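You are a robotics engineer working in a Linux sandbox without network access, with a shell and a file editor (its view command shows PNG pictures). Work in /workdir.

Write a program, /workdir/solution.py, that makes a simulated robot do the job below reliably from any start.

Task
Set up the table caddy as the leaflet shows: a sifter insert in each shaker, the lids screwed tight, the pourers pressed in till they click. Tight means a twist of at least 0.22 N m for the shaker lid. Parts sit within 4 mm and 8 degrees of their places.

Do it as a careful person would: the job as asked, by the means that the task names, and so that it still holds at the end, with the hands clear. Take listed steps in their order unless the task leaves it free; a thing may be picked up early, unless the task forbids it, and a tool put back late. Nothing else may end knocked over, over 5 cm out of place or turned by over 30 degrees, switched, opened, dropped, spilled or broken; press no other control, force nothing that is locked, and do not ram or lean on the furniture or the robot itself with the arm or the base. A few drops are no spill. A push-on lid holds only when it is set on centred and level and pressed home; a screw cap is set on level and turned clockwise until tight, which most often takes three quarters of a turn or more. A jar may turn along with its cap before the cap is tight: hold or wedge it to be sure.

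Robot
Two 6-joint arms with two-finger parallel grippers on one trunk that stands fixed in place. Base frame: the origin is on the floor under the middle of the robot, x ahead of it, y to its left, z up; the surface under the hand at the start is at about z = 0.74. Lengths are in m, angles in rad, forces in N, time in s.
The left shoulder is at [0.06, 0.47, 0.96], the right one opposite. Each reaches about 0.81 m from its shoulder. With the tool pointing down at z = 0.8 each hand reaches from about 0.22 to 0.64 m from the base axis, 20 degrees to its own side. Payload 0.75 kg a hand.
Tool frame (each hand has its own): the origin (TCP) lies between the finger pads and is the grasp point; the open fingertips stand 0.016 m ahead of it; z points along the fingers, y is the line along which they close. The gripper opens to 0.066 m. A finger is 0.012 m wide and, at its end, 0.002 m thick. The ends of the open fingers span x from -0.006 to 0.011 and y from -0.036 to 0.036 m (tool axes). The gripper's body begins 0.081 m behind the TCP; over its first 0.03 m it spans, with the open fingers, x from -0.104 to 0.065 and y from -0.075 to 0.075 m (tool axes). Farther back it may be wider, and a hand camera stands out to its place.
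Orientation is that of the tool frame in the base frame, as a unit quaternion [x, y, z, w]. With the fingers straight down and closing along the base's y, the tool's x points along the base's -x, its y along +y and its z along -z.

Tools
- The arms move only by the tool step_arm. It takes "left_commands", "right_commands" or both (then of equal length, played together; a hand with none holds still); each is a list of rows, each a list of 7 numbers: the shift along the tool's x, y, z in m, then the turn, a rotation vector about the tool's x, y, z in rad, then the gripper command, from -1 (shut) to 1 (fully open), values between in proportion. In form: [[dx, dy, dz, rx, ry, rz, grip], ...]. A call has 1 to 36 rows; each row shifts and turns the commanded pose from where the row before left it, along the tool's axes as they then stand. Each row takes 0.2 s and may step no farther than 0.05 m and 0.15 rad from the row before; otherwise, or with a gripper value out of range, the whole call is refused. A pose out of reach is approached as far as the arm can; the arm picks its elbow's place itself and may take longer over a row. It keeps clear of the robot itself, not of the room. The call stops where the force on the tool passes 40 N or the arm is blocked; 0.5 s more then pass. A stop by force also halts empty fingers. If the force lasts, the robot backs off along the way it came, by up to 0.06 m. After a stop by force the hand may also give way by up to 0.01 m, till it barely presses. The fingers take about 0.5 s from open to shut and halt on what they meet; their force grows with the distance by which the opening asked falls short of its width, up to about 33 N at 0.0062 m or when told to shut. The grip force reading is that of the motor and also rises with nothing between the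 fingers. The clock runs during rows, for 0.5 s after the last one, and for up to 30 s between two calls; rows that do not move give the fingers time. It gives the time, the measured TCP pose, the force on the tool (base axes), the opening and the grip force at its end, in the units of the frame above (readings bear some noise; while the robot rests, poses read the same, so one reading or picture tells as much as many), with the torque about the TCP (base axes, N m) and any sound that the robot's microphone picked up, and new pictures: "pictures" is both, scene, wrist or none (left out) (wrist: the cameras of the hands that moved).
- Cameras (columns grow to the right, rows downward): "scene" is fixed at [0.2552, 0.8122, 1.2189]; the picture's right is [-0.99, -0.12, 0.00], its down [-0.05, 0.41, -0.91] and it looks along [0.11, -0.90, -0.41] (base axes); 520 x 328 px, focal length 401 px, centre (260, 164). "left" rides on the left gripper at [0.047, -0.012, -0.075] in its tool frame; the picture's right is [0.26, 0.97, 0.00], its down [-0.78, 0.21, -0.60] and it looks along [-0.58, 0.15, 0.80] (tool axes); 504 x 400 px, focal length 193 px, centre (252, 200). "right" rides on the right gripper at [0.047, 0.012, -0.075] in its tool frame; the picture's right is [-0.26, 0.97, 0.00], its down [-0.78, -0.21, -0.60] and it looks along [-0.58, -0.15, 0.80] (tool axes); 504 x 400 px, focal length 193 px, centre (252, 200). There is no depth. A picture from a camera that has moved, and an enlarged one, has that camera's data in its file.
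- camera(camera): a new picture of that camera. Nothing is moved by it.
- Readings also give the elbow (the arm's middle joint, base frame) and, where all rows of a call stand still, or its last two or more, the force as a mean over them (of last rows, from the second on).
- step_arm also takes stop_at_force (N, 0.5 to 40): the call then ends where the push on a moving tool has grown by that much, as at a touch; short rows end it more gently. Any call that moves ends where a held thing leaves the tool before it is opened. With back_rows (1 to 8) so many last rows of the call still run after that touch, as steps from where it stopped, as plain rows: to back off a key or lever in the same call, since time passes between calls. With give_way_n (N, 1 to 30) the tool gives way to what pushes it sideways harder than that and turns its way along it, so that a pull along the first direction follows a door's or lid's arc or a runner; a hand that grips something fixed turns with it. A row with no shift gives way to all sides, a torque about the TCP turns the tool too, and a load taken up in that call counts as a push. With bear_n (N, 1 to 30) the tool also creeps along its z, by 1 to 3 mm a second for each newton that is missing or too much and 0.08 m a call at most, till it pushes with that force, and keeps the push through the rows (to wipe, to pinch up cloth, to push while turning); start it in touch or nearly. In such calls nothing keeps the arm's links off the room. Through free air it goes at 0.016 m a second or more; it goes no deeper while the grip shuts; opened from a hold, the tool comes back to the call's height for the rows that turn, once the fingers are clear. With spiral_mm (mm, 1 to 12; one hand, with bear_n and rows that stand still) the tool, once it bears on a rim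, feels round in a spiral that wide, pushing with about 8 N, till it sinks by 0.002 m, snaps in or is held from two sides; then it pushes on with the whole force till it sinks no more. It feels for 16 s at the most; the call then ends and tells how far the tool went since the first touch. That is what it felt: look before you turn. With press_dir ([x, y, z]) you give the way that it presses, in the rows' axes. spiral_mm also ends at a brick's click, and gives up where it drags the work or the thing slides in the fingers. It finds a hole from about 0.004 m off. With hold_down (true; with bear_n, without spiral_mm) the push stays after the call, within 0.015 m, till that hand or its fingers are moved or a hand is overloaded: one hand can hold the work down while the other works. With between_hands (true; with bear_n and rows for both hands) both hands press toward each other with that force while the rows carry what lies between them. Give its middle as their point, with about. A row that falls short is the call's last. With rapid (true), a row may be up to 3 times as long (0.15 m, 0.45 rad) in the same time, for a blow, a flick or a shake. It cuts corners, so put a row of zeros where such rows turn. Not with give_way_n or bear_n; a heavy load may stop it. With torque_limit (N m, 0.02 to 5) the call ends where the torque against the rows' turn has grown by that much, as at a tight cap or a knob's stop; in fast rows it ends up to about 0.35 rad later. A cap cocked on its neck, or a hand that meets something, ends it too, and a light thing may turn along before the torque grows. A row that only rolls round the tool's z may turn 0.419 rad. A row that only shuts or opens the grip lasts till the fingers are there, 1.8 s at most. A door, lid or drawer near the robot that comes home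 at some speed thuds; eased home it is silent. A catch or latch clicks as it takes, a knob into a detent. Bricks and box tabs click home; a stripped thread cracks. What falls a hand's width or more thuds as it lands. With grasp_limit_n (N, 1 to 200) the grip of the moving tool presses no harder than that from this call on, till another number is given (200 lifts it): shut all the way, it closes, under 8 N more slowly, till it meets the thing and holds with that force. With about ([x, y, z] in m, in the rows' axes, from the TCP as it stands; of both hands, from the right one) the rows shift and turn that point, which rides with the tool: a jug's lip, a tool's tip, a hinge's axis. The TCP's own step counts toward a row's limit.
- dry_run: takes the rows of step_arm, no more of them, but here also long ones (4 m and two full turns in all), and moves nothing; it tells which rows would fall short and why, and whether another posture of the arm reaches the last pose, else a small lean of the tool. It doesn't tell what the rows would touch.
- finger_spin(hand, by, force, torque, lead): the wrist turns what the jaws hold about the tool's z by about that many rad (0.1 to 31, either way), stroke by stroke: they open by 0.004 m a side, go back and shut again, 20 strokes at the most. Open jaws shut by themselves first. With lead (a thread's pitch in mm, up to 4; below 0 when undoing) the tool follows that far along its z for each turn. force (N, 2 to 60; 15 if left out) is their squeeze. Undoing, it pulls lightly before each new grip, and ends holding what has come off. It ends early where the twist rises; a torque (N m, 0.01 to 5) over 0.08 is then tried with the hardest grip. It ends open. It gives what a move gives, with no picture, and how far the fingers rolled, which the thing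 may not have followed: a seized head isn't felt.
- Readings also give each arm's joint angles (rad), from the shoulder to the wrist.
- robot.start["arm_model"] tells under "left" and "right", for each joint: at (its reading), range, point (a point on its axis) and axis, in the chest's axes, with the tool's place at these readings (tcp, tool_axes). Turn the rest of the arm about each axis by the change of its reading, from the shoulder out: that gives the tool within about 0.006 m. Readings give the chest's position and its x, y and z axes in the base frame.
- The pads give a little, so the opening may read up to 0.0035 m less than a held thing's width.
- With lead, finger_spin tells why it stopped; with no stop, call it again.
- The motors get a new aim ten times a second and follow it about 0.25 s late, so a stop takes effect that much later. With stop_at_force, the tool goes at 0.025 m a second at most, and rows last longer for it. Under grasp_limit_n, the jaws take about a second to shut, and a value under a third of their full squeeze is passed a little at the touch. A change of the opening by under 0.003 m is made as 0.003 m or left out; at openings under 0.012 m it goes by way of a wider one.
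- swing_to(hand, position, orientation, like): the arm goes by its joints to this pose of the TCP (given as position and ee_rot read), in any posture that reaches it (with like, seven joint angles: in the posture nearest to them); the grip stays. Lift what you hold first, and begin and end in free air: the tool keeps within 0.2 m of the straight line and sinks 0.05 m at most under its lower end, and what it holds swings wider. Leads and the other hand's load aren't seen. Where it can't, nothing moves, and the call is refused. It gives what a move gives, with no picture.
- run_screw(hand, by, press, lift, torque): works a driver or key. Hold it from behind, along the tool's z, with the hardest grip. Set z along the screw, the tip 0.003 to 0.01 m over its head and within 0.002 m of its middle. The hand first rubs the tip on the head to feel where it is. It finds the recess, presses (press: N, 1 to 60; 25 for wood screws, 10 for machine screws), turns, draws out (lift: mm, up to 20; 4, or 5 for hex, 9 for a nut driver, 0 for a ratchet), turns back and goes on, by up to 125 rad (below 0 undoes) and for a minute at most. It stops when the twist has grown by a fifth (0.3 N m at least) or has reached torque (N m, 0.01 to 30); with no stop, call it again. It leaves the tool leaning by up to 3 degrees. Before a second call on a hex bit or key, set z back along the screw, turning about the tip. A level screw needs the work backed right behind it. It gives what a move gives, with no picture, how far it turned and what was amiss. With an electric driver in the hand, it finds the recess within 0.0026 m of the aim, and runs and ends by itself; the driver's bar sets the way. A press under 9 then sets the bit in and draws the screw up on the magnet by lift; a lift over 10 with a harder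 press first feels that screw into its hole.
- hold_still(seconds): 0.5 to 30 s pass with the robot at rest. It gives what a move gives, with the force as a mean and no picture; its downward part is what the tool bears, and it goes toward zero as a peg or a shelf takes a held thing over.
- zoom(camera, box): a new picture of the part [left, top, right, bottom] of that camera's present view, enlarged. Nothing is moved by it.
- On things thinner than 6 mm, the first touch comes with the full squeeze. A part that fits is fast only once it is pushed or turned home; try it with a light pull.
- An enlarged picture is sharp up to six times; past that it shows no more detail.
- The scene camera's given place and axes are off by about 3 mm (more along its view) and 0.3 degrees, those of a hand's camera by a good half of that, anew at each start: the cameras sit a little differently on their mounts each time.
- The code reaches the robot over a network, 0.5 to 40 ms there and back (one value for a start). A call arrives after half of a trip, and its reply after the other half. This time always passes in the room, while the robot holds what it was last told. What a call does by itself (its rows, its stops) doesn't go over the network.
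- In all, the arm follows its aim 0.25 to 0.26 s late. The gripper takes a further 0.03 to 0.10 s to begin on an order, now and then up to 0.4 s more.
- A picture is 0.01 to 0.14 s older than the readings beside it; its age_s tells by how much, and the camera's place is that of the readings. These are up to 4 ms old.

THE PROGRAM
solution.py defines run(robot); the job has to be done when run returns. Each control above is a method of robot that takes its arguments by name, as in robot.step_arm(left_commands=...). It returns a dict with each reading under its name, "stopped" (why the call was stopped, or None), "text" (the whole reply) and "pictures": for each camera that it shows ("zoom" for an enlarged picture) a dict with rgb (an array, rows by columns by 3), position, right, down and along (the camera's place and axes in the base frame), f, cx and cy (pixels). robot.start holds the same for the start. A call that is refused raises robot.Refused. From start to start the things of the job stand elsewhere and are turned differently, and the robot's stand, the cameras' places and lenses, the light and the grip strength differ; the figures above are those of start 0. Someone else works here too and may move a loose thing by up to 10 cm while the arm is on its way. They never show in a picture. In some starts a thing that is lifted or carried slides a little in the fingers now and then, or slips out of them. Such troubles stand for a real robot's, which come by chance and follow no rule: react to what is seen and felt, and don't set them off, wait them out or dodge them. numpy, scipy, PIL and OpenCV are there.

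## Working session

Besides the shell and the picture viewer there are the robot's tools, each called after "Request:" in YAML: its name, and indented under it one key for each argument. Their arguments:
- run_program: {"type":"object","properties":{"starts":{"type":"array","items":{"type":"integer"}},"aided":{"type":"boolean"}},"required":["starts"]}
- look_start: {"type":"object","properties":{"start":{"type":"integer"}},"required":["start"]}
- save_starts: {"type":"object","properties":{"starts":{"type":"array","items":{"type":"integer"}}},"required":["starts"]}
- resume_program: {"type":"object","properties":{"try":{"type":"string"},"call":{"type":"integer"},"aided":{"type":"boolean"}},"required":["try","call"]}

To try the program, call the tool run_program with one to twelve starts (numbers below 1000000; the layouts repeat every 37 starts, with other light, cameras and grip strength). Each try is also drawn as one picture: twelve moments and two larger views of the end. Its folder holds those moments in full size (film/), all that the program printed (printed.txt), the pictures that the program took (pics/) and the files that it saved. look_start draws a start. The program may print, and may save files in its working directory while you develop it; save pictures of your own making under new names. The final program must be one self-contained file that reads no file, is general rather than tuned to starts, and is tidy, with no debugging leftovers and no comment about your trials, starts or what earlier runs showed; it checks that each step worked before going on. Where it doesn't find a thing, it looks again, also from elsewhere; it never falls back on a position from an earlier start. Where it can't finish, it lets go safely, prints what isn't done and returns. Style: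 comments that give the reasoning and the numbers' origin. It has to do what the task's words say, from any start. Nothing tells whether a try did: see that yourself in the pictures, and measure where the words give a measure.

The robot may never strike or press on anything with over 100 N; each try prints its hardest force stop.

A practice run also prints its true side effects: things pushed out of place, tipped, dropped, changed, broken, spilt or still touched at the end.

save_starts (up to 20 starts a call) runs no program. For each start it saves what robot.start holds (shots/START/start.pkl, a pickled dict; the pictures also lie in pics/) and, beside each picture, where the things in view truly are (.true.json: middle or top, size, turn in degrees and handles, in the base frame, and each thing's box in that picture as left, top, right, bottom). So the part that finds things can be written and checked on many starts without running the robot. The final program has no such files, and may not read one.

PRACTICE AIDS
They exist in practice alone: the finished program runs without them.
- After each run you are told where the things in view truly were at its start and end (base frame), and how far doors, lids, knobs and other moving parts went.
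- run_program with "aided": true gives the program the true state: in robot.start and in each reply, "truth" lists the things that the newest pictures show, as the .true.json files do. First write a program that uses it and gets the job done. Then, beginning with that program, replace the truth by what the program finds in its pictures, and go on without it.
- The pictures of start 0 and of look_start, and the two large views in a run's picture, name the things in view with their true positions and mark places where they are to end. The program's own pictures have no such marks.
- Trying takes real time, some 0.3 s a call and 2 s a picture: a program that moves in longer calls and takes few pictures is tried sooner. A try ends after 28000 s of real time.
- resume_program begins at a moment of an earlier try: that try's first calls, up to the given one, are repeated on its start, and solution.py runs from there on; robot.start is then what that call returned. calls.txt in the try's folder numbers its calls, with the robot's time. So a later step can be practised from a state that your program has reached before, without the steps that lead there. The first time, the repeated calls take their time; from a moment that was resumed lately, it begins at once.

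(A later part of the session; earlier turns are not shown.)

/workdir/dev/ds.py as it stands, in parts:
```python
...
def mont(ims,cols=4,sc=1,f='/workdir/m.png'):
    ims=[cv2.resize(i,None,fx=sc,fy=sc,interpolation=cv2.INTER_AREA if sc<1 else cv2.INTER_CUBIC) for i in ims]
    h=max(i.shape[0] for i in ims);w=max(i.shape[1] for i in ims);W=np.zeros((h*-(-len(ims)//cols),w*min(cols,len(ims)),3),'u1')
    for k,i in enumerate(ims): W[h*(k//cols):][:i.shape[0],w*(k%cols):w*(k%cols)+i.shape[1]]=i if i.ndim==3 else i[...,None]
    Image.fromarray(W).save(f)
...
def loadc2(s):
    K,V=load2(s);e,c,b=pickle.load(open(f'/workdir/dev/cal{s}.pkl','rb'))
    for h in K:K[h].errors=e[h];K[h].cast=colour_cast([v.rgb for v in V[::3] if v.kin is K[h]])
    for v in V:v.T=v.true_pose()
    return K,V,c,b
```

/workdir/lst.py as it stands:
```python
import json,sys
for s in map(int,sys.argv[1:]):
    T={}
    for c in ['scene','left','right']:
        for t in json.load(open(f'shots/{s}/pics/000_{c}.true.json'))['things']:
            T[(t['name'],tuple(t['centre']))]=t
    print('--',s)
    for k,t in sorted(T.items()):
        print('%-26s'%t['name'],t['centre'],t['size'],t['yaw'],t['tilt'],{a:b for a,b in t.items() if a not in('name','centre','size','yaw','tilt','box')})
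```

```bash
cd /workdir; cat src/50* src/55* src/60*
```

```text
# ---------------------------------------------------------------- the parts' shapes
# A shape is a list of short edge pieces. Its frame lies in the middle of its foot, z up.
# Measures are in mm here, taken from close pictures of the parts.

def ring(radius, count=20):
    a = np.arange(count) * 2 * np.pi / count
    return np.c_[np.cos(a), np.sin(a)] * radius * 2 / (1 + np.cos(np.pi / count))


def square(half, corner):
    """A square with rounded corners."""
    return np.array([(half - corner) * np.sqrt(2) * compass((k + 0.5) * np.pi / 2)[:2]
                     + corner * compass((k + j / 2) * np.pi / 2)[:2] for k in range(4) for j in range(3)])


def edge(a, b, normal, outward, paint, weight, beyond=None):
    """Pieces of about 9 mm. A face's edge shows while the face does; the edge between two
    faces of a round wall (`beyond` is the second) shows where it is the wall's outline."""
    count = max(1, int(round(norm(b - a) / 9)))
    return [(a + (b - a) * (k + 0.5) / count, unit(b - a), normal, outward,
             np.zeros(3) if beyond is None else beyond, paint, weight * norm(b - a) / count)
            for k in range(count)]


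def face(corners, paint, weight=1.0, hole=False):
    """A flat face or a mark on one; its corners go anticlockwise seen from outside."""
    corners = np.array(corners, float)
    following = np.roll(corners, -1, 0)
    normal = unit(np.cross(corners, following).sum(0))
    return sum((edge(a, b, normal, np.cross(unit(b - a), normal) * (-1 if hole else 1), paint, weight)
                for a, b in zip(corners, following)), [])


def level(outline, z):
    return np.c_[outline, np.full(len(outline), z)]


def wall(low, high, paint, weight=1.0, rims=(True, True)):
    """The wall between two outlines."""
    along = unit(np.roll(low, -1, 0) - low)
    normals = unit(np.cross(along, high - low))
    pieces = []
    for k, n in enumerate(normals):
        j, rise = (k + 1) % len(low), np.cross(n, along[k])
        pieces += edge(low[k], high[k], n, unit(n + normals[k - 1]), paint, weight, normals[k - 1])
        if rims[0]:
            pieces += edge(low[k], low[j], n, -rise, paint, weight)
        if rims[1]:
            pieces += edge(high[k], high[j], n, rise, paint, weight)
    return pieces


def block(outline, z0, z1, paint, top=None, weight=1.0):
    low, high = level(outline, z0), level(outline, z1)
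    return (wall(low, high, paint, weight, (True, False)) + face(high, top or paint, weight)
            + face(low[::-1], paint, weight))


def marks(left, right, low, high, distance, sides, paint, weight):
    """The same oblong mark on several upright sides, the first of them facing along y."""
    corners = np.array([[distance, left, low], [distance, right, low], [distance, right, high], [distance, left, high]])
    return sum((face(corners @ rot_z(np.pi / 2 + 2 * np.pi * k / sides).T, paint, weight) for k in range(sides)), [])


def tube(radius, z0, z1, paint, weight=1.0, rims=(False, False), count=20):
    return wall(level(ring(radius, count), z0), level(ring(radius, count), z1), paint, weight, rims)


def disc(radius, z, paint, weight=1.0, hole=False, at=(0, 0), count=20):
    return face(level(ring(radius, count) + at, z), paint, weight, hole)


def bottle_edges(label, contents, label_z, inner, filled, neck_z, height, neck, bore):
    return (marks(-15.3, 15.3, label_z - 8.1, label_z + 8.1, 22.6, 4, label, 2.0)
            + block(square(inner, 3.5), 3, filled, contents, weight=0.7)
            + tube(neck, neck_z, height, "glass", 0.3)
            + disc(neck, height, "glass", 0.3) + disc(bore, height, "glass", 0.3, True))


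def insert_edges():
    return (tube(18, 7.4, 12.5, "white", 0.5, (True, False)) + disc(17.7, 13, "white")
            + tube(15, 0, 3, "white", 0.3, (True, False)) + face(level(ring(15), 0)[::-1], "white"))


def lid_edges():
    return (tube(23, 0, 19, "black", 1.0, (True, False)) + disc(22.7, 19.7, "lid top")
            + face(level(ring(23), 0)[::-1], "black"))


def pot_edges():
    return (tube(15, 0, 42.5, "mirror", 0.5, (True, False)) + disc(14.8, 43, "steel")
            + wall(level(ring(11), 48), level(ring(11), 61), "picks", 1.0, (False, False)))


def card_edges():
    """The sheet, its red band, and the stem and the bar of its number."""
    return (marks(-28, 28, 0, 100, 1, 2, "paper", 0.5) + marks(-28, 28, 93.2, 100, 1, 2, "red", 1.0)
            + marks(3.5, 11.5, 44, 72, 1, 2, "red", 1.0) + marks(-15.5, 15.5, 36.5, 43, 1, 2, "red", 1.0))


def pourer_edges():
    knee, tip = level(ring(3.2, 8), 48), level(ring(2.3, 8) + (0, 5), 66)
    return (tube(12.1, 18, 26.5, "black", 1.0, (True, False)) + disc(11.5, 27.5, "black")
            + disc(7.6, 30.3, "steel", count=12)
            + wall(level(ring(4.2, 8), 33), knee, "mirror", 0.5, (False, False))
            + wall(knee, tip, "mirror", 0.5, (False, False)) + face(tip, "mirror"))


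# Each paint as close pictures show it: its hue in degrees (the heading of the first two
# `tones`), the least and the most saturation, and whether it is darker (-1) or lighter (1)
# than what lies beside it. Glare pales a colour and the board tinges it, but the hue stays.
PAINTS = {
    "red": (24, 0.33, 3, -1), "flakes": (42, 0.15, 3, 0), "red oil": (22, 0.12, 3, 0),
    "green": (106, 0.3, 3, -1), "oregano": (101, 0.12, 3, 0), "olive": (97, 0.1, 3, 0),
    "yellow": (73, 0.4, 3, -1), "cheese": (80, 0.06, 0.5, 0),
    "blue": (228, 0.0, 3, -1), "salt": (76, -0.15, 0.17, 0),
    "purple": (-10, 0.12, 3, -1), "vinegar": (55, -0.1, 0.3, -1),
    "white": (76, -0.15, 0.16, 1), "black": (76, -0.15, 0.6, -1), "lid top": (76, -0.15, 0.17, 0),
    "steel": (76, -0.15, 0.2, 1), "mirror": (70, -0.15, 0.7, 0), "picks": (58, 0.05, 0.7, 0),
    "paper": (60, -0.15, 0.25, 0), "glass": (90, -0.3, 0.6, 0), "hollow": (42, 0.05, 3, -1),
}


def likeness(colours, hue, least, most):
    """From 0 to 1: how well colours match a paint."""
    c, s = np.cos(hue), np.sin(hue)
    along = colours[..., 0] * c + colours[..., 1] * s
    across = (colours[..., 1] * c - colours[..., 0] * s) / (0.035 + 0.16 * abs(along))
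    return np.clip(np.minimum(along - least, most - along) * 10 + 0.5, 0, 1) * np.exp(-0.5 * across ** 2)


class Shape:
    def __init__(self, pieces):
        points, along, normal, outward, beyond, paints, weight = zip(*pieces)
        self.along, self.normal, self.outward, self.beyond = np.float32([along, normal, outward, beyond])
        self.points, self.weight = np.float32(points) / 1000, np.float32(weight) / 1000
        self.paints = np.array(paints)
        hue, self.least, self.most, self.tone = np.float32([PAINTS[p] for p in paints]).T
        self.hue = np.radians(hue)
        self.outline = self.beyond.any(1)
        self.middle = (self.points.min(0) + self.points.max(0)) / 2

    def showing(self, eyes):
        """How plainly each piece shows from these places (n, 3) in the shape's frame."""
        facing = eyes @ self.normal.T - (self.points * self.normal).sum(1)
        turns_away = facing * (eyes @ self.beyond.T - (self.points * self.beyond).sum(1)) < 0
        facing /= norm(eyes - self.middle)[:, None]
        return np.where(self.outline, turns_away, np.clip((facing - 0.1) * 2.5, 0, 1))

    def evidence(self, view, poses, straddle):
        """For each pose, the summed match of the pieces that show, and their summed weight.

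        A piece matches where its paint lies `straddle` m inside it and another colour outside."""
        local = np.float32(inv(view.T) @ poses)
        R, t = local[:, :3, :3], local[:, :3, 3]
        weight = self.showing(-np.einsum("kji,kj->ki", R, t)) * self.weight
        k, n = np.nonzero(weight)
        sides = []
        for s in (-straddle, straddle):
            X = (R @ (self.points + np.float32(s) * self.outward).T + t[..., None])[k, :, n]
            sides.append(X[:, :2] * (np.float32(view.f) / np.maximum(X[:, 2:], 1e-4)) + np.float32(view.centre))
        weight = weight[k, n] * sample(view.free, sides[0], True) * sample(view.free, sides[1], True)
        inside, outside = map(view.colours, sides)
        step, tone = inside - outside, self.tone[n]
        contrast = np.hypot(step[:, 0], step[:, 1]) + np.where(tone, tone * step[:, 2], abs(step[:, 2]))
        match = likeness(inside, self.hue[n], self.least[n], self.most[n]) * np.clip(contrast * 4 - 0.15, 0, 1)
        return np.bincount(k, weight * match, len(poses)), np.bincount(k, weight, len(poses))

    def match(self, views, poses, straddle):
        """From 0 to 1: how well the views show this shape at each pose. Sharp views count most."""
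        middles = poses[:, :3, :3] @ self.middle + poses[:, :3, 3]
        sharp = np.array([v.sees(middles) * (v.f / norm(middles - v.eye)) ** 2 for v in views])
        sharp /= sharp.max(0) + 1e-9
        good, seen = np.zeros(len(poses)), np.full(len(poses), 0.05 * self.weight.sum())
        for view, w in zip(views, sharp):
            used = np.nonzero(w > 0.2)[0]
            for k in range(0, len(used), 2000):
                some = used[k:k + 2000]
                a, b = self.evidence(view, poses[some], straddle)
                good[some] += w[some] * a
                seen[some] += w[some] * b
        return good / seen

    def fit(self, views, T, sigma, reaches=(0.003, 0.002, 0.001)):
        """Moves a pose till the shape's edges lie on the pictures'. sigma tells how far it may
        shift and turn (base axes, about its middle); reaches, how far to look in each round."""
        about = pose(self.middle)
        x, first = np.zeros(6), T @ about

        def residual(x):
            T = nudged(first, x) @ inv(about)
            return np.concatenate([((v.project(apply(T, p)) - uv) * normal).sum(1) * size
                                   for v, p, uv, normal, size in edges])

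        for reach in reaches:
            edges, R = [], T[:3, :3].T
            for v in views:
                size = v.pixel_size(apply(T, self.middle))
                n = (self.showing(apply(inv(T), v.eye)[None])[0] > 0.3) & v.sees(apply(T, self.points))
                if reach > 0.0015:
                    n &= self.paints != "glass"  # too faint to be told from other edges nearby
                if n.any():
                    uv, normal, strength = v.snap(apply(T, self.points[n]), self.outward[n] @ R,
                                                  self.along[n] @ R, max(reach / size, 1.5), self.tone[n])
                    ok = strength > 0.04
                    edges.append((v, self.points[n][ok], uv[ok], normal[ok], size))
            if edges:
                x = robust_fit(residual, sigma, reach / 2, x)[0]
                T = nudged(first, x) @ inv(about)
        return T
# ---------------------------------------------------------------- the kinds of parts

def tilted(angle, count):
    """Tipped by an angle towards each of several headings."""
    return [rot_z(a) @ rot_y(angle) for a in np.arange(count) * 2 * np.pi / count]


def turned(period, count):
    return [rot_z(a) for a in np.arange(count) * period / count]


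class Kind:
    """solids: (outline, from, to) in mm, which together hold the part.
    period: the turn about z after which it is the same again; 0 for a round part.
    key: a paint that few other things have. stances: the ways it may stand or lie."""

    def __init__(self, name, edges, solids, period, key, stances):
        self.name, self.shape, self.period, self.key, self.stances = name, Shape(edges), period, key, stances
        self.solids = [np.vstack([level(outline, z0), level(outline, z1)]) / 1000 for outline, z0, z1 in solids]
        self.hull = np.vstack(self.solids)
        self.height = self.hull[:, 2].max()
        self.middle = UP * self.height / 2
        self.radius = norm(self.hull - self.middle).max()


BODY = square(22.5, 4)
BOTTLE_STANCES = [turned(np.pi / 2, 6), tilted(np.pi / 2, 24)]


def shaker(name, label, contents):
    return Kind(name, bottle_edges(label, contents, 34.2, 21.3, 51.5, 65, 78, 19, 16),
                [(BODY, 0, 60), (ring(19, 12), 60, 78)], np.pi / 2, label, BOTTLE_STANCES)


def cruet(name, label, contents):
    return Kind(name, bottle_edges(label, contents, 63, 20.6, 79, 106, 122, 12.2, 8.7),
                [(BODY, 0, 90), (ring(19, 12), 90, 100), (ring(12.2, 12), 100, 122)], np.pi / 2, label, BOTTLE_STANCES)


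SHAKERS = [shaker("chilli flakes", "red", "flakes"), shaker("oregano", "green", "oregano"),
           shaker("cheese", "yellow", "cheese"), shaker("salt", "blue", "salt")]
CRUETS = [cruet("olive oil", "green", "olive"), cruet("chilli oil", "red", "red oil"),
          cruet("vinegar", "purple", "vinegar")]
INSERT = Kind("insert", insert_edges(), [(ring(15, 12), 0, 7.4), (ring(18, 12), 7.4, 13)], 0, None,
              [[np.eye(3)], tilted(0.8, 8)])
LID = Kind("lid", lid_edges(), [(ring(23, 12), 0, 20)], 0, None, [[np.eye(3)], tilted(0.53, 8)])
POT = Kind("toothpicks", pot_edges(), [(ring(15, 12), 0, 44), (ring(12, 12), 44, 62)], 0, None,
           [[np.eye(3)], tilted(0.55, 8), tilted(np.pi / 2, 18)])
CARD = Kind("card", card_edges(), [(np.array([(28, 1), (-28, 1), (-28, -1), (28, -1)]), 0, 100)], np.pi, "red",
            [turned(np.pi, 18)])
POURER = Kind("pourer", pourer_edges(), [(ring(8.5, 12), 0, 18), (ring(12.1, 12), 18, 30), (ring(5, 8) + (0, 2), 30, 66)],
              2 * np.pi, None, [[np.eye(3)]])
WANTED = {**dict.fromkeys(SHAKERS + CRUETS, 1), CARD: 1, POURER: 3, INSERT: 4, LID: 4, POT: 1}
# ---------------------------------------------------------------- finding the parts
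TRAY_Z = 0.758


def past_edge(board, points):
    """How far points lie outside the board; below zero on it."""
    local = (points[..., :2] - board[:2]) @ rot_z(board[2])[:2, :2]
    return (abs(local) - board[3:] / 2).max(-1)


def resting(kind, R, places):
    """Poses with the part's middle over these places (x, y, level), its lowest point on the level."""
    poses = np.tile(pose(R=R), (len(places), 1, 1))
    poses[:, :3, 3] = places - np.r_[(R @ kind.middle)[:2], (kind.hull @ R[2]).min()]
    return poses


def places_to_try(kind, views, board, step):
    """Places on the board and on the table round it. Where a kind has a key paint, only those
    in whose neighbourhood the views show most of it."""
    cells = grid(span(board[3] / 2 + 0.19, step), np.arange(-board[4] / 2 - 0.07, board[4] / 2 + 0.23, step), [0])
    cells = apply(flat_pose(*board[:3], 0), cells * [1, -np.sign(np.sin(board[2])), 1])
    if kind.key:
        hue, least, most, _ = PAINTS[kind.key]
        middles, votes, seen = cells + UP * (BOARD_Z + 0.8 * kind.middle[2]), 0, 1e-9
        for v in views:
            c = tones(cv2.pyrDown(v.rgb)) - v.kin.cast
            like = likeness(c, np.float32(np.radians(hue)), least, most) * v.free[::2, ::2]
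            n = int(0.12 * v.f) | 1  # about a bottle's width, from a survey's distance
            patch = np.minimum(cv2.blur(like, (n, n)), 0.04)
            weight = v.sees(middles) * (v.f / norm(middles - v.eye)) ** 2
            votes, seen = votes + weight * sample(patch, v.project(middles) / 2), seen + weight
        cells = cells[np.argsort(-votes / (seen + 0.1 * seen.mean()))[:int(0.06 / step ** 2)]]
    out = past_edge(board, cells)
    if kind in (CARD, POURER):
        return cells[out < 0] + UP * TRAY_Z
    return np.vstack([cells[out < 0.005] + UP * BOARD_Z, cells[out > -0.01] + UP * TABLE_Z])


def polish(kind, views, T, far, turn, step):
    """The best pose on a fine grid near T, then fitted to the edges; and its match."""
    tries = grid(span(far, step), span(far, step), span(turn, 0.08) if turn else [0])
    middle = apply(T, kind.middle)
    poses = np.tile(T, (len(tries), 1, 1))
    for yaw in np.unique(tries[:, 2]):
        poses[tries[:, 2] == yaw] = pose(middle, rot_z(yaw)) @ pose(-middle) @ T
    poses[:, :2, 3] += tries[:, :2]
    T = poses[kind.shape.match(views, poses, 1.3 * step).argmax()]
    tilt = 0.01 if T[2, 2] > 0.99 else 0.08
    T = kind.shape.fit(views, T, [0.004, 0.004, 0.002, tilt, tilt, 0.06 if turn else 1e-4])
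    return kind.shape.match(views, T[None], 0.002)[0], T


def sightings(kind, stance, views, places, count):
    """The best few places for one stance, as (match, pose)."""
    poses = np.vstack([resting(kind, R, places) for R in stance])
    scores = kind.shape.match(views, poses, 0.004)
    middles = poses[:, :3, :3] @ kind.middle + poses[:, :3, 3]
    found = []
    for _ in range(count):
        k = scores.argmax()
        near = sorted((v for v in views if v.sees(middles[k])), key=lambda v: norm(v.eye - middles[k]) / v.f)
        if scores[k] > 0.1:
            found.append(polish(kind, near[:8], poses[k], 0.005, 0.16 if len(stance) > 1 else 0, 0.0025) + (scores[k],))
        scores[norm(middles - middles[k]) < 0.025] = 0
    return found
```

```bash
cd /workdir; cat dev/h.py dev/ds.py dev/t4.py dev/x_cal.py dev/tcal2.py
```

```text
import pickle,os,sys
np.set_printoptions(precision=4,suppress=True,linewidth=200)
LOG=[]
def restore(robot,name):
    S,c,b=pickle.load(open(f'/workdir/dev/state{name}.pkl','rb'));A={}
    for h,d in S.items():
        a=Arm.__new__(Arm);a.__dict__.update(d);a.robot=robot;A[h]=a
        if 'lead' not in d: a.lead=a.inverse(a.aim)-a.target
    robot.start=pickle.load(open(f"/workdir/shots/{int(os.getcwd().split('start')[-1])%37}/start.pkl",'rb'))
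    return A['left'],A['right'],c,b
def store(name,L,R,c,b):
    pickle.dump(({a.name:{k:v for k,v in vars(a).items() if k!='robot'} for a in (L,R)},c,b),open(f'/workdir/dev/state{name}.pkl','wb'))
    L.robot.hold_still(seconds=.5)
def park(a): a.travel(pose([.25,-a.side*.5,1.08],DOWN))
def snapv(a,tag,point=None,radius=None):
    a.rest();v=a.look_at(point,radius) if radius else a.look();LOG.append((tag,v.rgb,v.f,v.centre,v.T,a.pose,a.gap));pickle.dump(LOG,open('log.pkl','wb'));return v
def scene(robot,tag,p,r=.08):
    v=View(robot.start['pictures']['scene']);uv=v.project(np.array(p));h=v.f*r/norm(v.eye-p)*np.array([520/328,1])
    uv=np.clip(uv,h,[520,328]-h)
    z=robot.zoom(camera='scene',box=np.r_[uv-h,uv+h].round().astype(int).tolist());v=View(z['pictures']['zoom']);LOG.append((tag,v.rgb,v.f,v.centre,v.T,None,None));pickle.dump(LOG,open('log.pkl','wb'))
    return z
def tru(a,name,near=None):
    for cam in (a.name,'scene'):
        t=a.robot.camera(camera=cam)['truth'];t=t['things'] if isinstance(t,dict) else t
        t=[x for x in t if name in x['name']]
        if near is not None: t=[x for x in t if norm(np.array(x['centre'])-near)<.05]
        if t: x=t[0];return np.array(x['centre']),x['yaw'],x['tilt']
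def st(a,tag,T=None):
    r=a.reply;h=a.name
    e='' if T is None else 'err %s %s'%(np.round(between(T,a.pose)[:3]*1e3,1),np.round(np.degrees(between(T,a.pose)[3:]),1))
    snd=[l for l in r['text'].split('\n') if not l.startswith(('time','left','right','chest'))]
    print(tag,np.round(a.pose[:3,3],4),e,'F',r[h+'_ft_force'],'T',r[h+'_torque'],'g',r[h+'_finger_gap'],r[h+'_finger_force'],*snd)
def lookat(a,tag,tgt,az,el,dist,r):
    "camera at distance dist from tgt, seen from heading az, elevation el"
    tgt=np.array(tgt,float);cam=tgt+dist*(compass(az)*np.cos(el)+UP*np.sin(el));rng=np.random.default_rng(0)
    Rs=np.array([tool_axes(rng.uniform(-np.pi,np.pi),rng.uniform(0,1.3),rng.uniform(-np.pi,np.pi)) for _ in range(4000)])
    T=np.tile(np.eye(4),(len(Rs),1,1));T[:,:3,:3]=Rs;T[:,:3,3]=cam-Rs@a.mount[:3,3]
    X=np.einsum('j,kji->ki',tgt-cam,Rs@a.mount[:3,:3]);cost=norm(X[:,:2]/np.maximum(X[:,2:],1e-3)-[0,-.5])+9*~a.reaches(T)+9*(T[:,2,3]<tgt[2]+.03)+.1*abs(a.inverse(T)[:,3])
    k=np.nanargmin(cost)
    if cost[k]>9: print('no view',tag);return
    T=T[k];a.line(shifted(a.true_pose(a.target),UP*max(0,.97-a.pose[2,3])));a.travel(shifted(T,UP*max(0,.97-T[2,3])));a.line(T);return snapv(a,tag,tgt,r)
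def tipped(M,d,b,phi,lat,z):
    "part pose: M (foot at mouth level) tipped by phi about its low point M+d*b, then shifted"
    p=M[:3,3]+d*b;Rr=rot(np.cross(UP,d)*phi)
    return pose(p+d*lat+UP*z,Rr)@pose(-p)@M
def seat(a,G,M,d,b,phi,s,dip,depth,over=.004,verbose=False):
    f=lambda *k:tipped(M,d,b,*k)@G
    a.line(f(phi,-s,.018),step=.012);a.trim();a.line(f(phi,-s,.006),step=.006);a.trim()
    a.line(f(phi,-s,-dip),step=.004);e1=between(f(phi,-s,-dip)@inv(G),a.pose@inv(G))
    a.line(f(phi,np.sign(s)*over,-dip),step=.002);e2=between(f(phi,0,-dip)@inv(G),a.pose@inv(G))
    a.line(f(0,np.sign(s)*over*.6,-dip-.003),step=.003);e3=between(M,a.pose@inv(G))
    M2=shifted(M,e3[:3]*[1,1,0]-d*np.sign(s)*.0007)
    a.line(shifted(M2,-UP*depth)@G,step=.004);e4=between(M,a.pose@inv(G))
    print(*[np.round(e[:3]*1e3,1) for e in (e1,e2,e3,e4)],a.reply[a.name+'_ft_force'][2]);return M2
def pick(a,O,G,w,force=None):
    T=O@G;a.opening=w;a.line(shifted(a.true_pose(a.target),UP*max(0,.89-a.pose[2,3])));a.travel(pose(np.r_[T[:2,3],.89],T[:3,:3]));a.line(shifted(T,UP*.03));a.trim();a.line(shifted(T,UP*.012),step=.008);a.trim();a.line(T,step=.005);st(a,'at',T);a.grip(0,force);st(a,'grip');G=inv(O)@a.pose
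    a.line(shifted(T,UP*.02),step=.007);a.line(pose(np.r_[T[:2,3],.89],T[:3,:3]));return G
def grasp(z,yaw,lean,back=.012):
    R=tool_axes(yaw,lean,yaw);return pose(np.array([0,0,z])-R[:,2]*back,R)
import traceback,warnings
warnings.simplefilter('ignore')
_send=Arm.send
def send(self,rows,**k):
    _send(self,rows,**k)
    x=[l for l in self.reply['text'].split('\n') if not l.startswith(('time','left_','right_','chest','left joints','right joints'))]
    if x: print('TEXT',*x,[k for k in self.reply if not k.startswith(('left','right','chest'))])
Arm.send=send
STIFF=np.array([120,280,250,45,110,20.])
def press(a,T,F,point):
    "aim at T plus what gives the force F (base axes) at point"
    J=a.jacobian(point);q=a.joints_for(T);dq=J[:3].T@F/STIFF
    a.target=q;a.send(a.rows_to(a.forward(q+a.lead+dq)))
import pickle,json,sys
sys.path.insert(0,'/workdir');import build;build.build('dev/sol.py')
from sol import *
from PIL import Image
np.set_printoptions(precision=3,suppress=True,linewidth=200)
STARTS=[1,2,4,6,7,8,9,11,27,28,31,35]
def load(s,run='011'):
    st=pickle.load(open(f'/workdir/shots/{s}/start.pkl','rb'))
    K={h:Kinematics(h,st) for h in('left','right')}
    V=[View(pic,K.get(h),r) for h,_,_,r,pic in pickle.load(open(f'/workdir/runs/{run}_start{s}/log.pkl','rb'))]
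    return K,[v for v in V if v.kin]
def truth(s): return json.load(open(f'/workdir/shots/{s}/pics/000_scene.true.json'))['things']
def mont(ims,cols=4,sc=1,f='/workdir/m.png'):
    ims=[cv2.resize(i,None,fx=sc,fy=sc,interpolation=cv2.INTER_AREA if sc<1 else cv2.INTER_CUBIC) for i in ims]
    h=max(i.shape[0] for i in ims);w=max(i.shape[1] for i in ims);W=np.zeros((h*-(-len(ims)//cols),w*min(cols,len(ims)),3),'u1')
    for k,i in enumerate(ims): W[h*(k//cols):][:i.shape[0],w*(k%cols):w*(k%cols)+i.shape[1]]=i if i.ndim==3 else i[...,None]
    Image.fromarray(W).save(f)
def loadc(s):
    K,V=load(s);e,c,b=pickle.load(open(f'/workdir/dev/cal{s}.pkl','rb'))
    for h in K:K[h].errors=e[h];K[h].cast=colour_cast([v.rgb for v in V if v.kin is K[h]])
    V=[v for v in V if v.kin]
    for v in V:v.T=v.true_pose()
    return K,V,c,b
import glob
STARTS2=[37,40,45,46,51,57,61,62,64,65,71,73]
def load2(s,run='034'):
    d=f'/workdir/runs/{run}_start{s}';st,L=pickle.load(open(d+'/log.pkl','rb'));F=[f for f in sorted(glob.glob(d+'/pics/*.png')) if '/000_' not in f];assert len(F)==len(L)
    K={h:Kinematics(h,st) for h in('left','right')}
    return K,[View({**p,'rgb':np.array(Image.open(f).convert('RGB'))},K[h],r) for f,(h,p,r) in zip(F,L)]
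def loadc2(s):
    K,V=load2(s);e,c,b=pickle.load(open(f'/workdir/dev/cal{s}.pkl','rb'))
    for h in K:K[h].errors=e[h];K[h].cast=colour_cast([v.rgb for v in V[::3] if v.kin is K[h]])
    for v in V:v.T=v.true_pose()
    return K,V,c,b
from ds import *
import time
NAMES={'chilli flakes':'chilli flakes shaker','oregano':'oregano','cheese':'cheese','salt':'salt','olive oil':'olive','chilli oil':'chilli oil','vinegar':'vinegar','insert':'insert','lid':'lid','toothpicks':'pot','card':'card','pourer':'pourer'}
for s in map(int,sys.argv[1:]):
    K,V,c,b=loadc(s);TR=truth(s);off=np.r_[c[:2,3]-TR[0]['centre'][:2],0];print('---',s)
    for kind,n in WANTED.items():
        t=time.time();pl=places_to_try(kind,V,b,.007);F=[]
        for i,stance in enumerate(kind.stances): F+=[(*f,i) for f in sightings(kind,stance,V,pl,n+2)]
        F.sort(key=lambda f:-f[0]);tr=[np.array(x['centre'])+off for x in TR if NAMES[kind.name] in x['name']]
        def d(T):
            e=min([norm(apply(T,kind.middle)-p) for p in tr]+[9])*1e3
            return '*%d'%e if e<25 else '(%.2f,%.2f)'%tuple(T[:2,3])
        print(kind.name[:10],'%.1fs'%(time.time()-t),*['%d/%d:%d%s'%(f[0]*100,f[2]*100,f[3],d(f[1])) for f in F[:n+3]])
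import pickle,os,sys
SURVEY=[(.46,.32,1.03,-1.4,0,0),(.44,.12,.99,-.7,.2,.8),(.33,.16,1.05,0,0,0),(.27,.30,1.0,0,.5,0),(.33,.47,1.0,-1.0,.5,-1.0),(.45,.48,1.0,-1.7,.4,-1.7),(.55,.48,1.0,-.9,.5,-.9),(.52,.50,1.02,0,.3,0),(.56,.31,1.0,0,.45,0),(.48,.13,1.0,0,.4,0),(.52,.24,1.0,.9,.45,.9),(.36,.12,1.0,1.0,.5,1.0),(.33,.05,.98,.4,.4,.3),(.42,.10,.99,1.3,.25,1.5),(.47,.08,.98,2.5,.45,.5),(.63,.33,1.0,2.8,.3,.2)]
def poses(s):
    return [pose([x,-s*(y+(.03*s-.02 if y>.2 else 0)),z],tool_axes(s*yaw,lean,s*az)) for x,y,z,yaw,lean,az in SURVEY]
def park(a): a.travel(pose([.25,-a.side*.5,1.08],DOWN))
def run(robot):
    A={h:Arm(robot,h) for h in('left','right')};LOG=[]
    init=View.__init__
    def rec(self,pic,kin,reply):
        LOG.append((kin.name,{k:v for k,v in pic.items() if k!='rgb'},{k:v for k,v in reply.items() if k!='pictures'}))
    View.__init__=rec
    for a in A.values(): a.swing(pose([.25,-a.side*.5,1.08],DOWN))
    for a in A.values():
        for T in poses(a.side):
            a.travel(T);a.rest();a.look();a.look((0,0,.5,.5));a.look((.5,0,1,.5))
        park(a)
    pickle.dump((robot.start,LOG),open('log.pkl','wb'))
from ds import *
import time
for s in STARTS2:
    K,V=load2(s);t=time.process_time()
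    r=calibrate(V[::3],list(K.values()))
    if r is None: print(s,'FAIL');continue
    c,b,m=r;T=truth(s%37);tr=T[0]
    print(s,'%.1fs med %.2f'%(time.process_time()-t,m),(c[:2,3]-tr['centre'][:2])*1e3,'%.1f'%np.degrees(wrap(heading(c[:,0])-np.radians(tr['yaw']))),b,*[k.errors[6:11]*1e3 for k in K.values()])
    pickle.dump(({h:k.errors for h,k in K.items()},c,b),open(f'cal{s}.pkl','wb'))
```

```bash
cd /workdir/dev; cat > t5.py <<'F'
from ds import *
K,V,c,b=loadc2(int(sys.argv[1]))
mont([v.rgb for v in V[::3]],cols=6,sc=.62)
F
python3 t5.py 65; cd ..; python3 lst.py 28; ls shots/28/pics
```

```text
-- 28
chilli flakes shaker       [0.595, 0.207, 0.793] [0.045, 0.045, 0.078] -90.0 0 {'foot_top_z': [0.754, 0.832]}
chilli oil cruet           [0.756, -0.356, 0.762] [0.045, 0.045, 0.122] -46.0 90 {'foot_top_z': [0.74, 0.785]}
hard cheese shaker         [0.592, 0.294, 0.793] [0.045, 0.045, 0.078] -55.0 0 {'foot_top_z': [0.754, 0.832]}
olive oil cruet            [0.574, -0.389, 0.815] [0.045, 0.045, 0.122] 84.0 0 {'foot_top_z': [0.754, 0.876]}
oregano shaker             [0.522, 0.065, 0.793] [0.045, 0.045, 0.078] 13.0 0 {'foot_top_z': [0.754, 0.832]}
salt shaker                [0.595, 0.139, 0.793] [0.045, 0.045, 0.078] -90.0 0 {'foot_top_z': [0.754, 0.832]}
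shaker lid                 [0.364, -0.144, 0.764] [0.046, 0.046, 0.02] 58.0 0 {'foot_top_z': [0.754, 0.774]}
shaker lid                 [0.377, 0.106, 0.764] [0.046, 0.046, 0.02] 57.0 0 {'foot_top_z': [0.754, 0.774]}
sifter insert              [0.408, 0.282, 0.76] [0.036, 0.036, 0.013] 27.0 0 {'foot_top_z': [0.754, 0.767]}
sifter insert              [0.455, 0.108, 0.76] [0.036, 0.036, 0.013] -153.0 0 {'foot_top_z': [0.754, 0.767]}
sifter insert              [0.514, 0.191, 0.76] [0.036, 0.036, 0.013] 176.0 0 {'foot_top_z': [0.754, 0.767]}
sifter insert              [0.515, 0.275, 0.76] [0.036, 0.036, 0.013] -90.0 0 {'foot_top_z': [0.754, 0.767]}
table card                 [0.503, -0.45, 0.808] [0.056, 0.002, 0.1] -90.0 2 {'foot_top_z': [0.758, 0.858]}
toothpick pot              [0.701, -0.503, 0.755] [0.03, 0.03, 0.062] -94.0 90 {'foot_top_z': [0.734, 0.776]}
vinegar cruet              [0.556, -0.659, 0.762] [0.045, 0.045, 0.122] 144.0 90 {'foot_top_z': [0.74, 0.785]}
wooden caddy block         [0.525, -0.12, 0.768] [0.29, 0.16, 0.028] -90.0 0 {'foot_top_z': [0.754, 0.782]}
000_left.json
000_left.png
000_left.true.json
000_right.json
000_right.png
000_right.true.json
000_scene.json
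000_scene.png
000_scene.true.json
```

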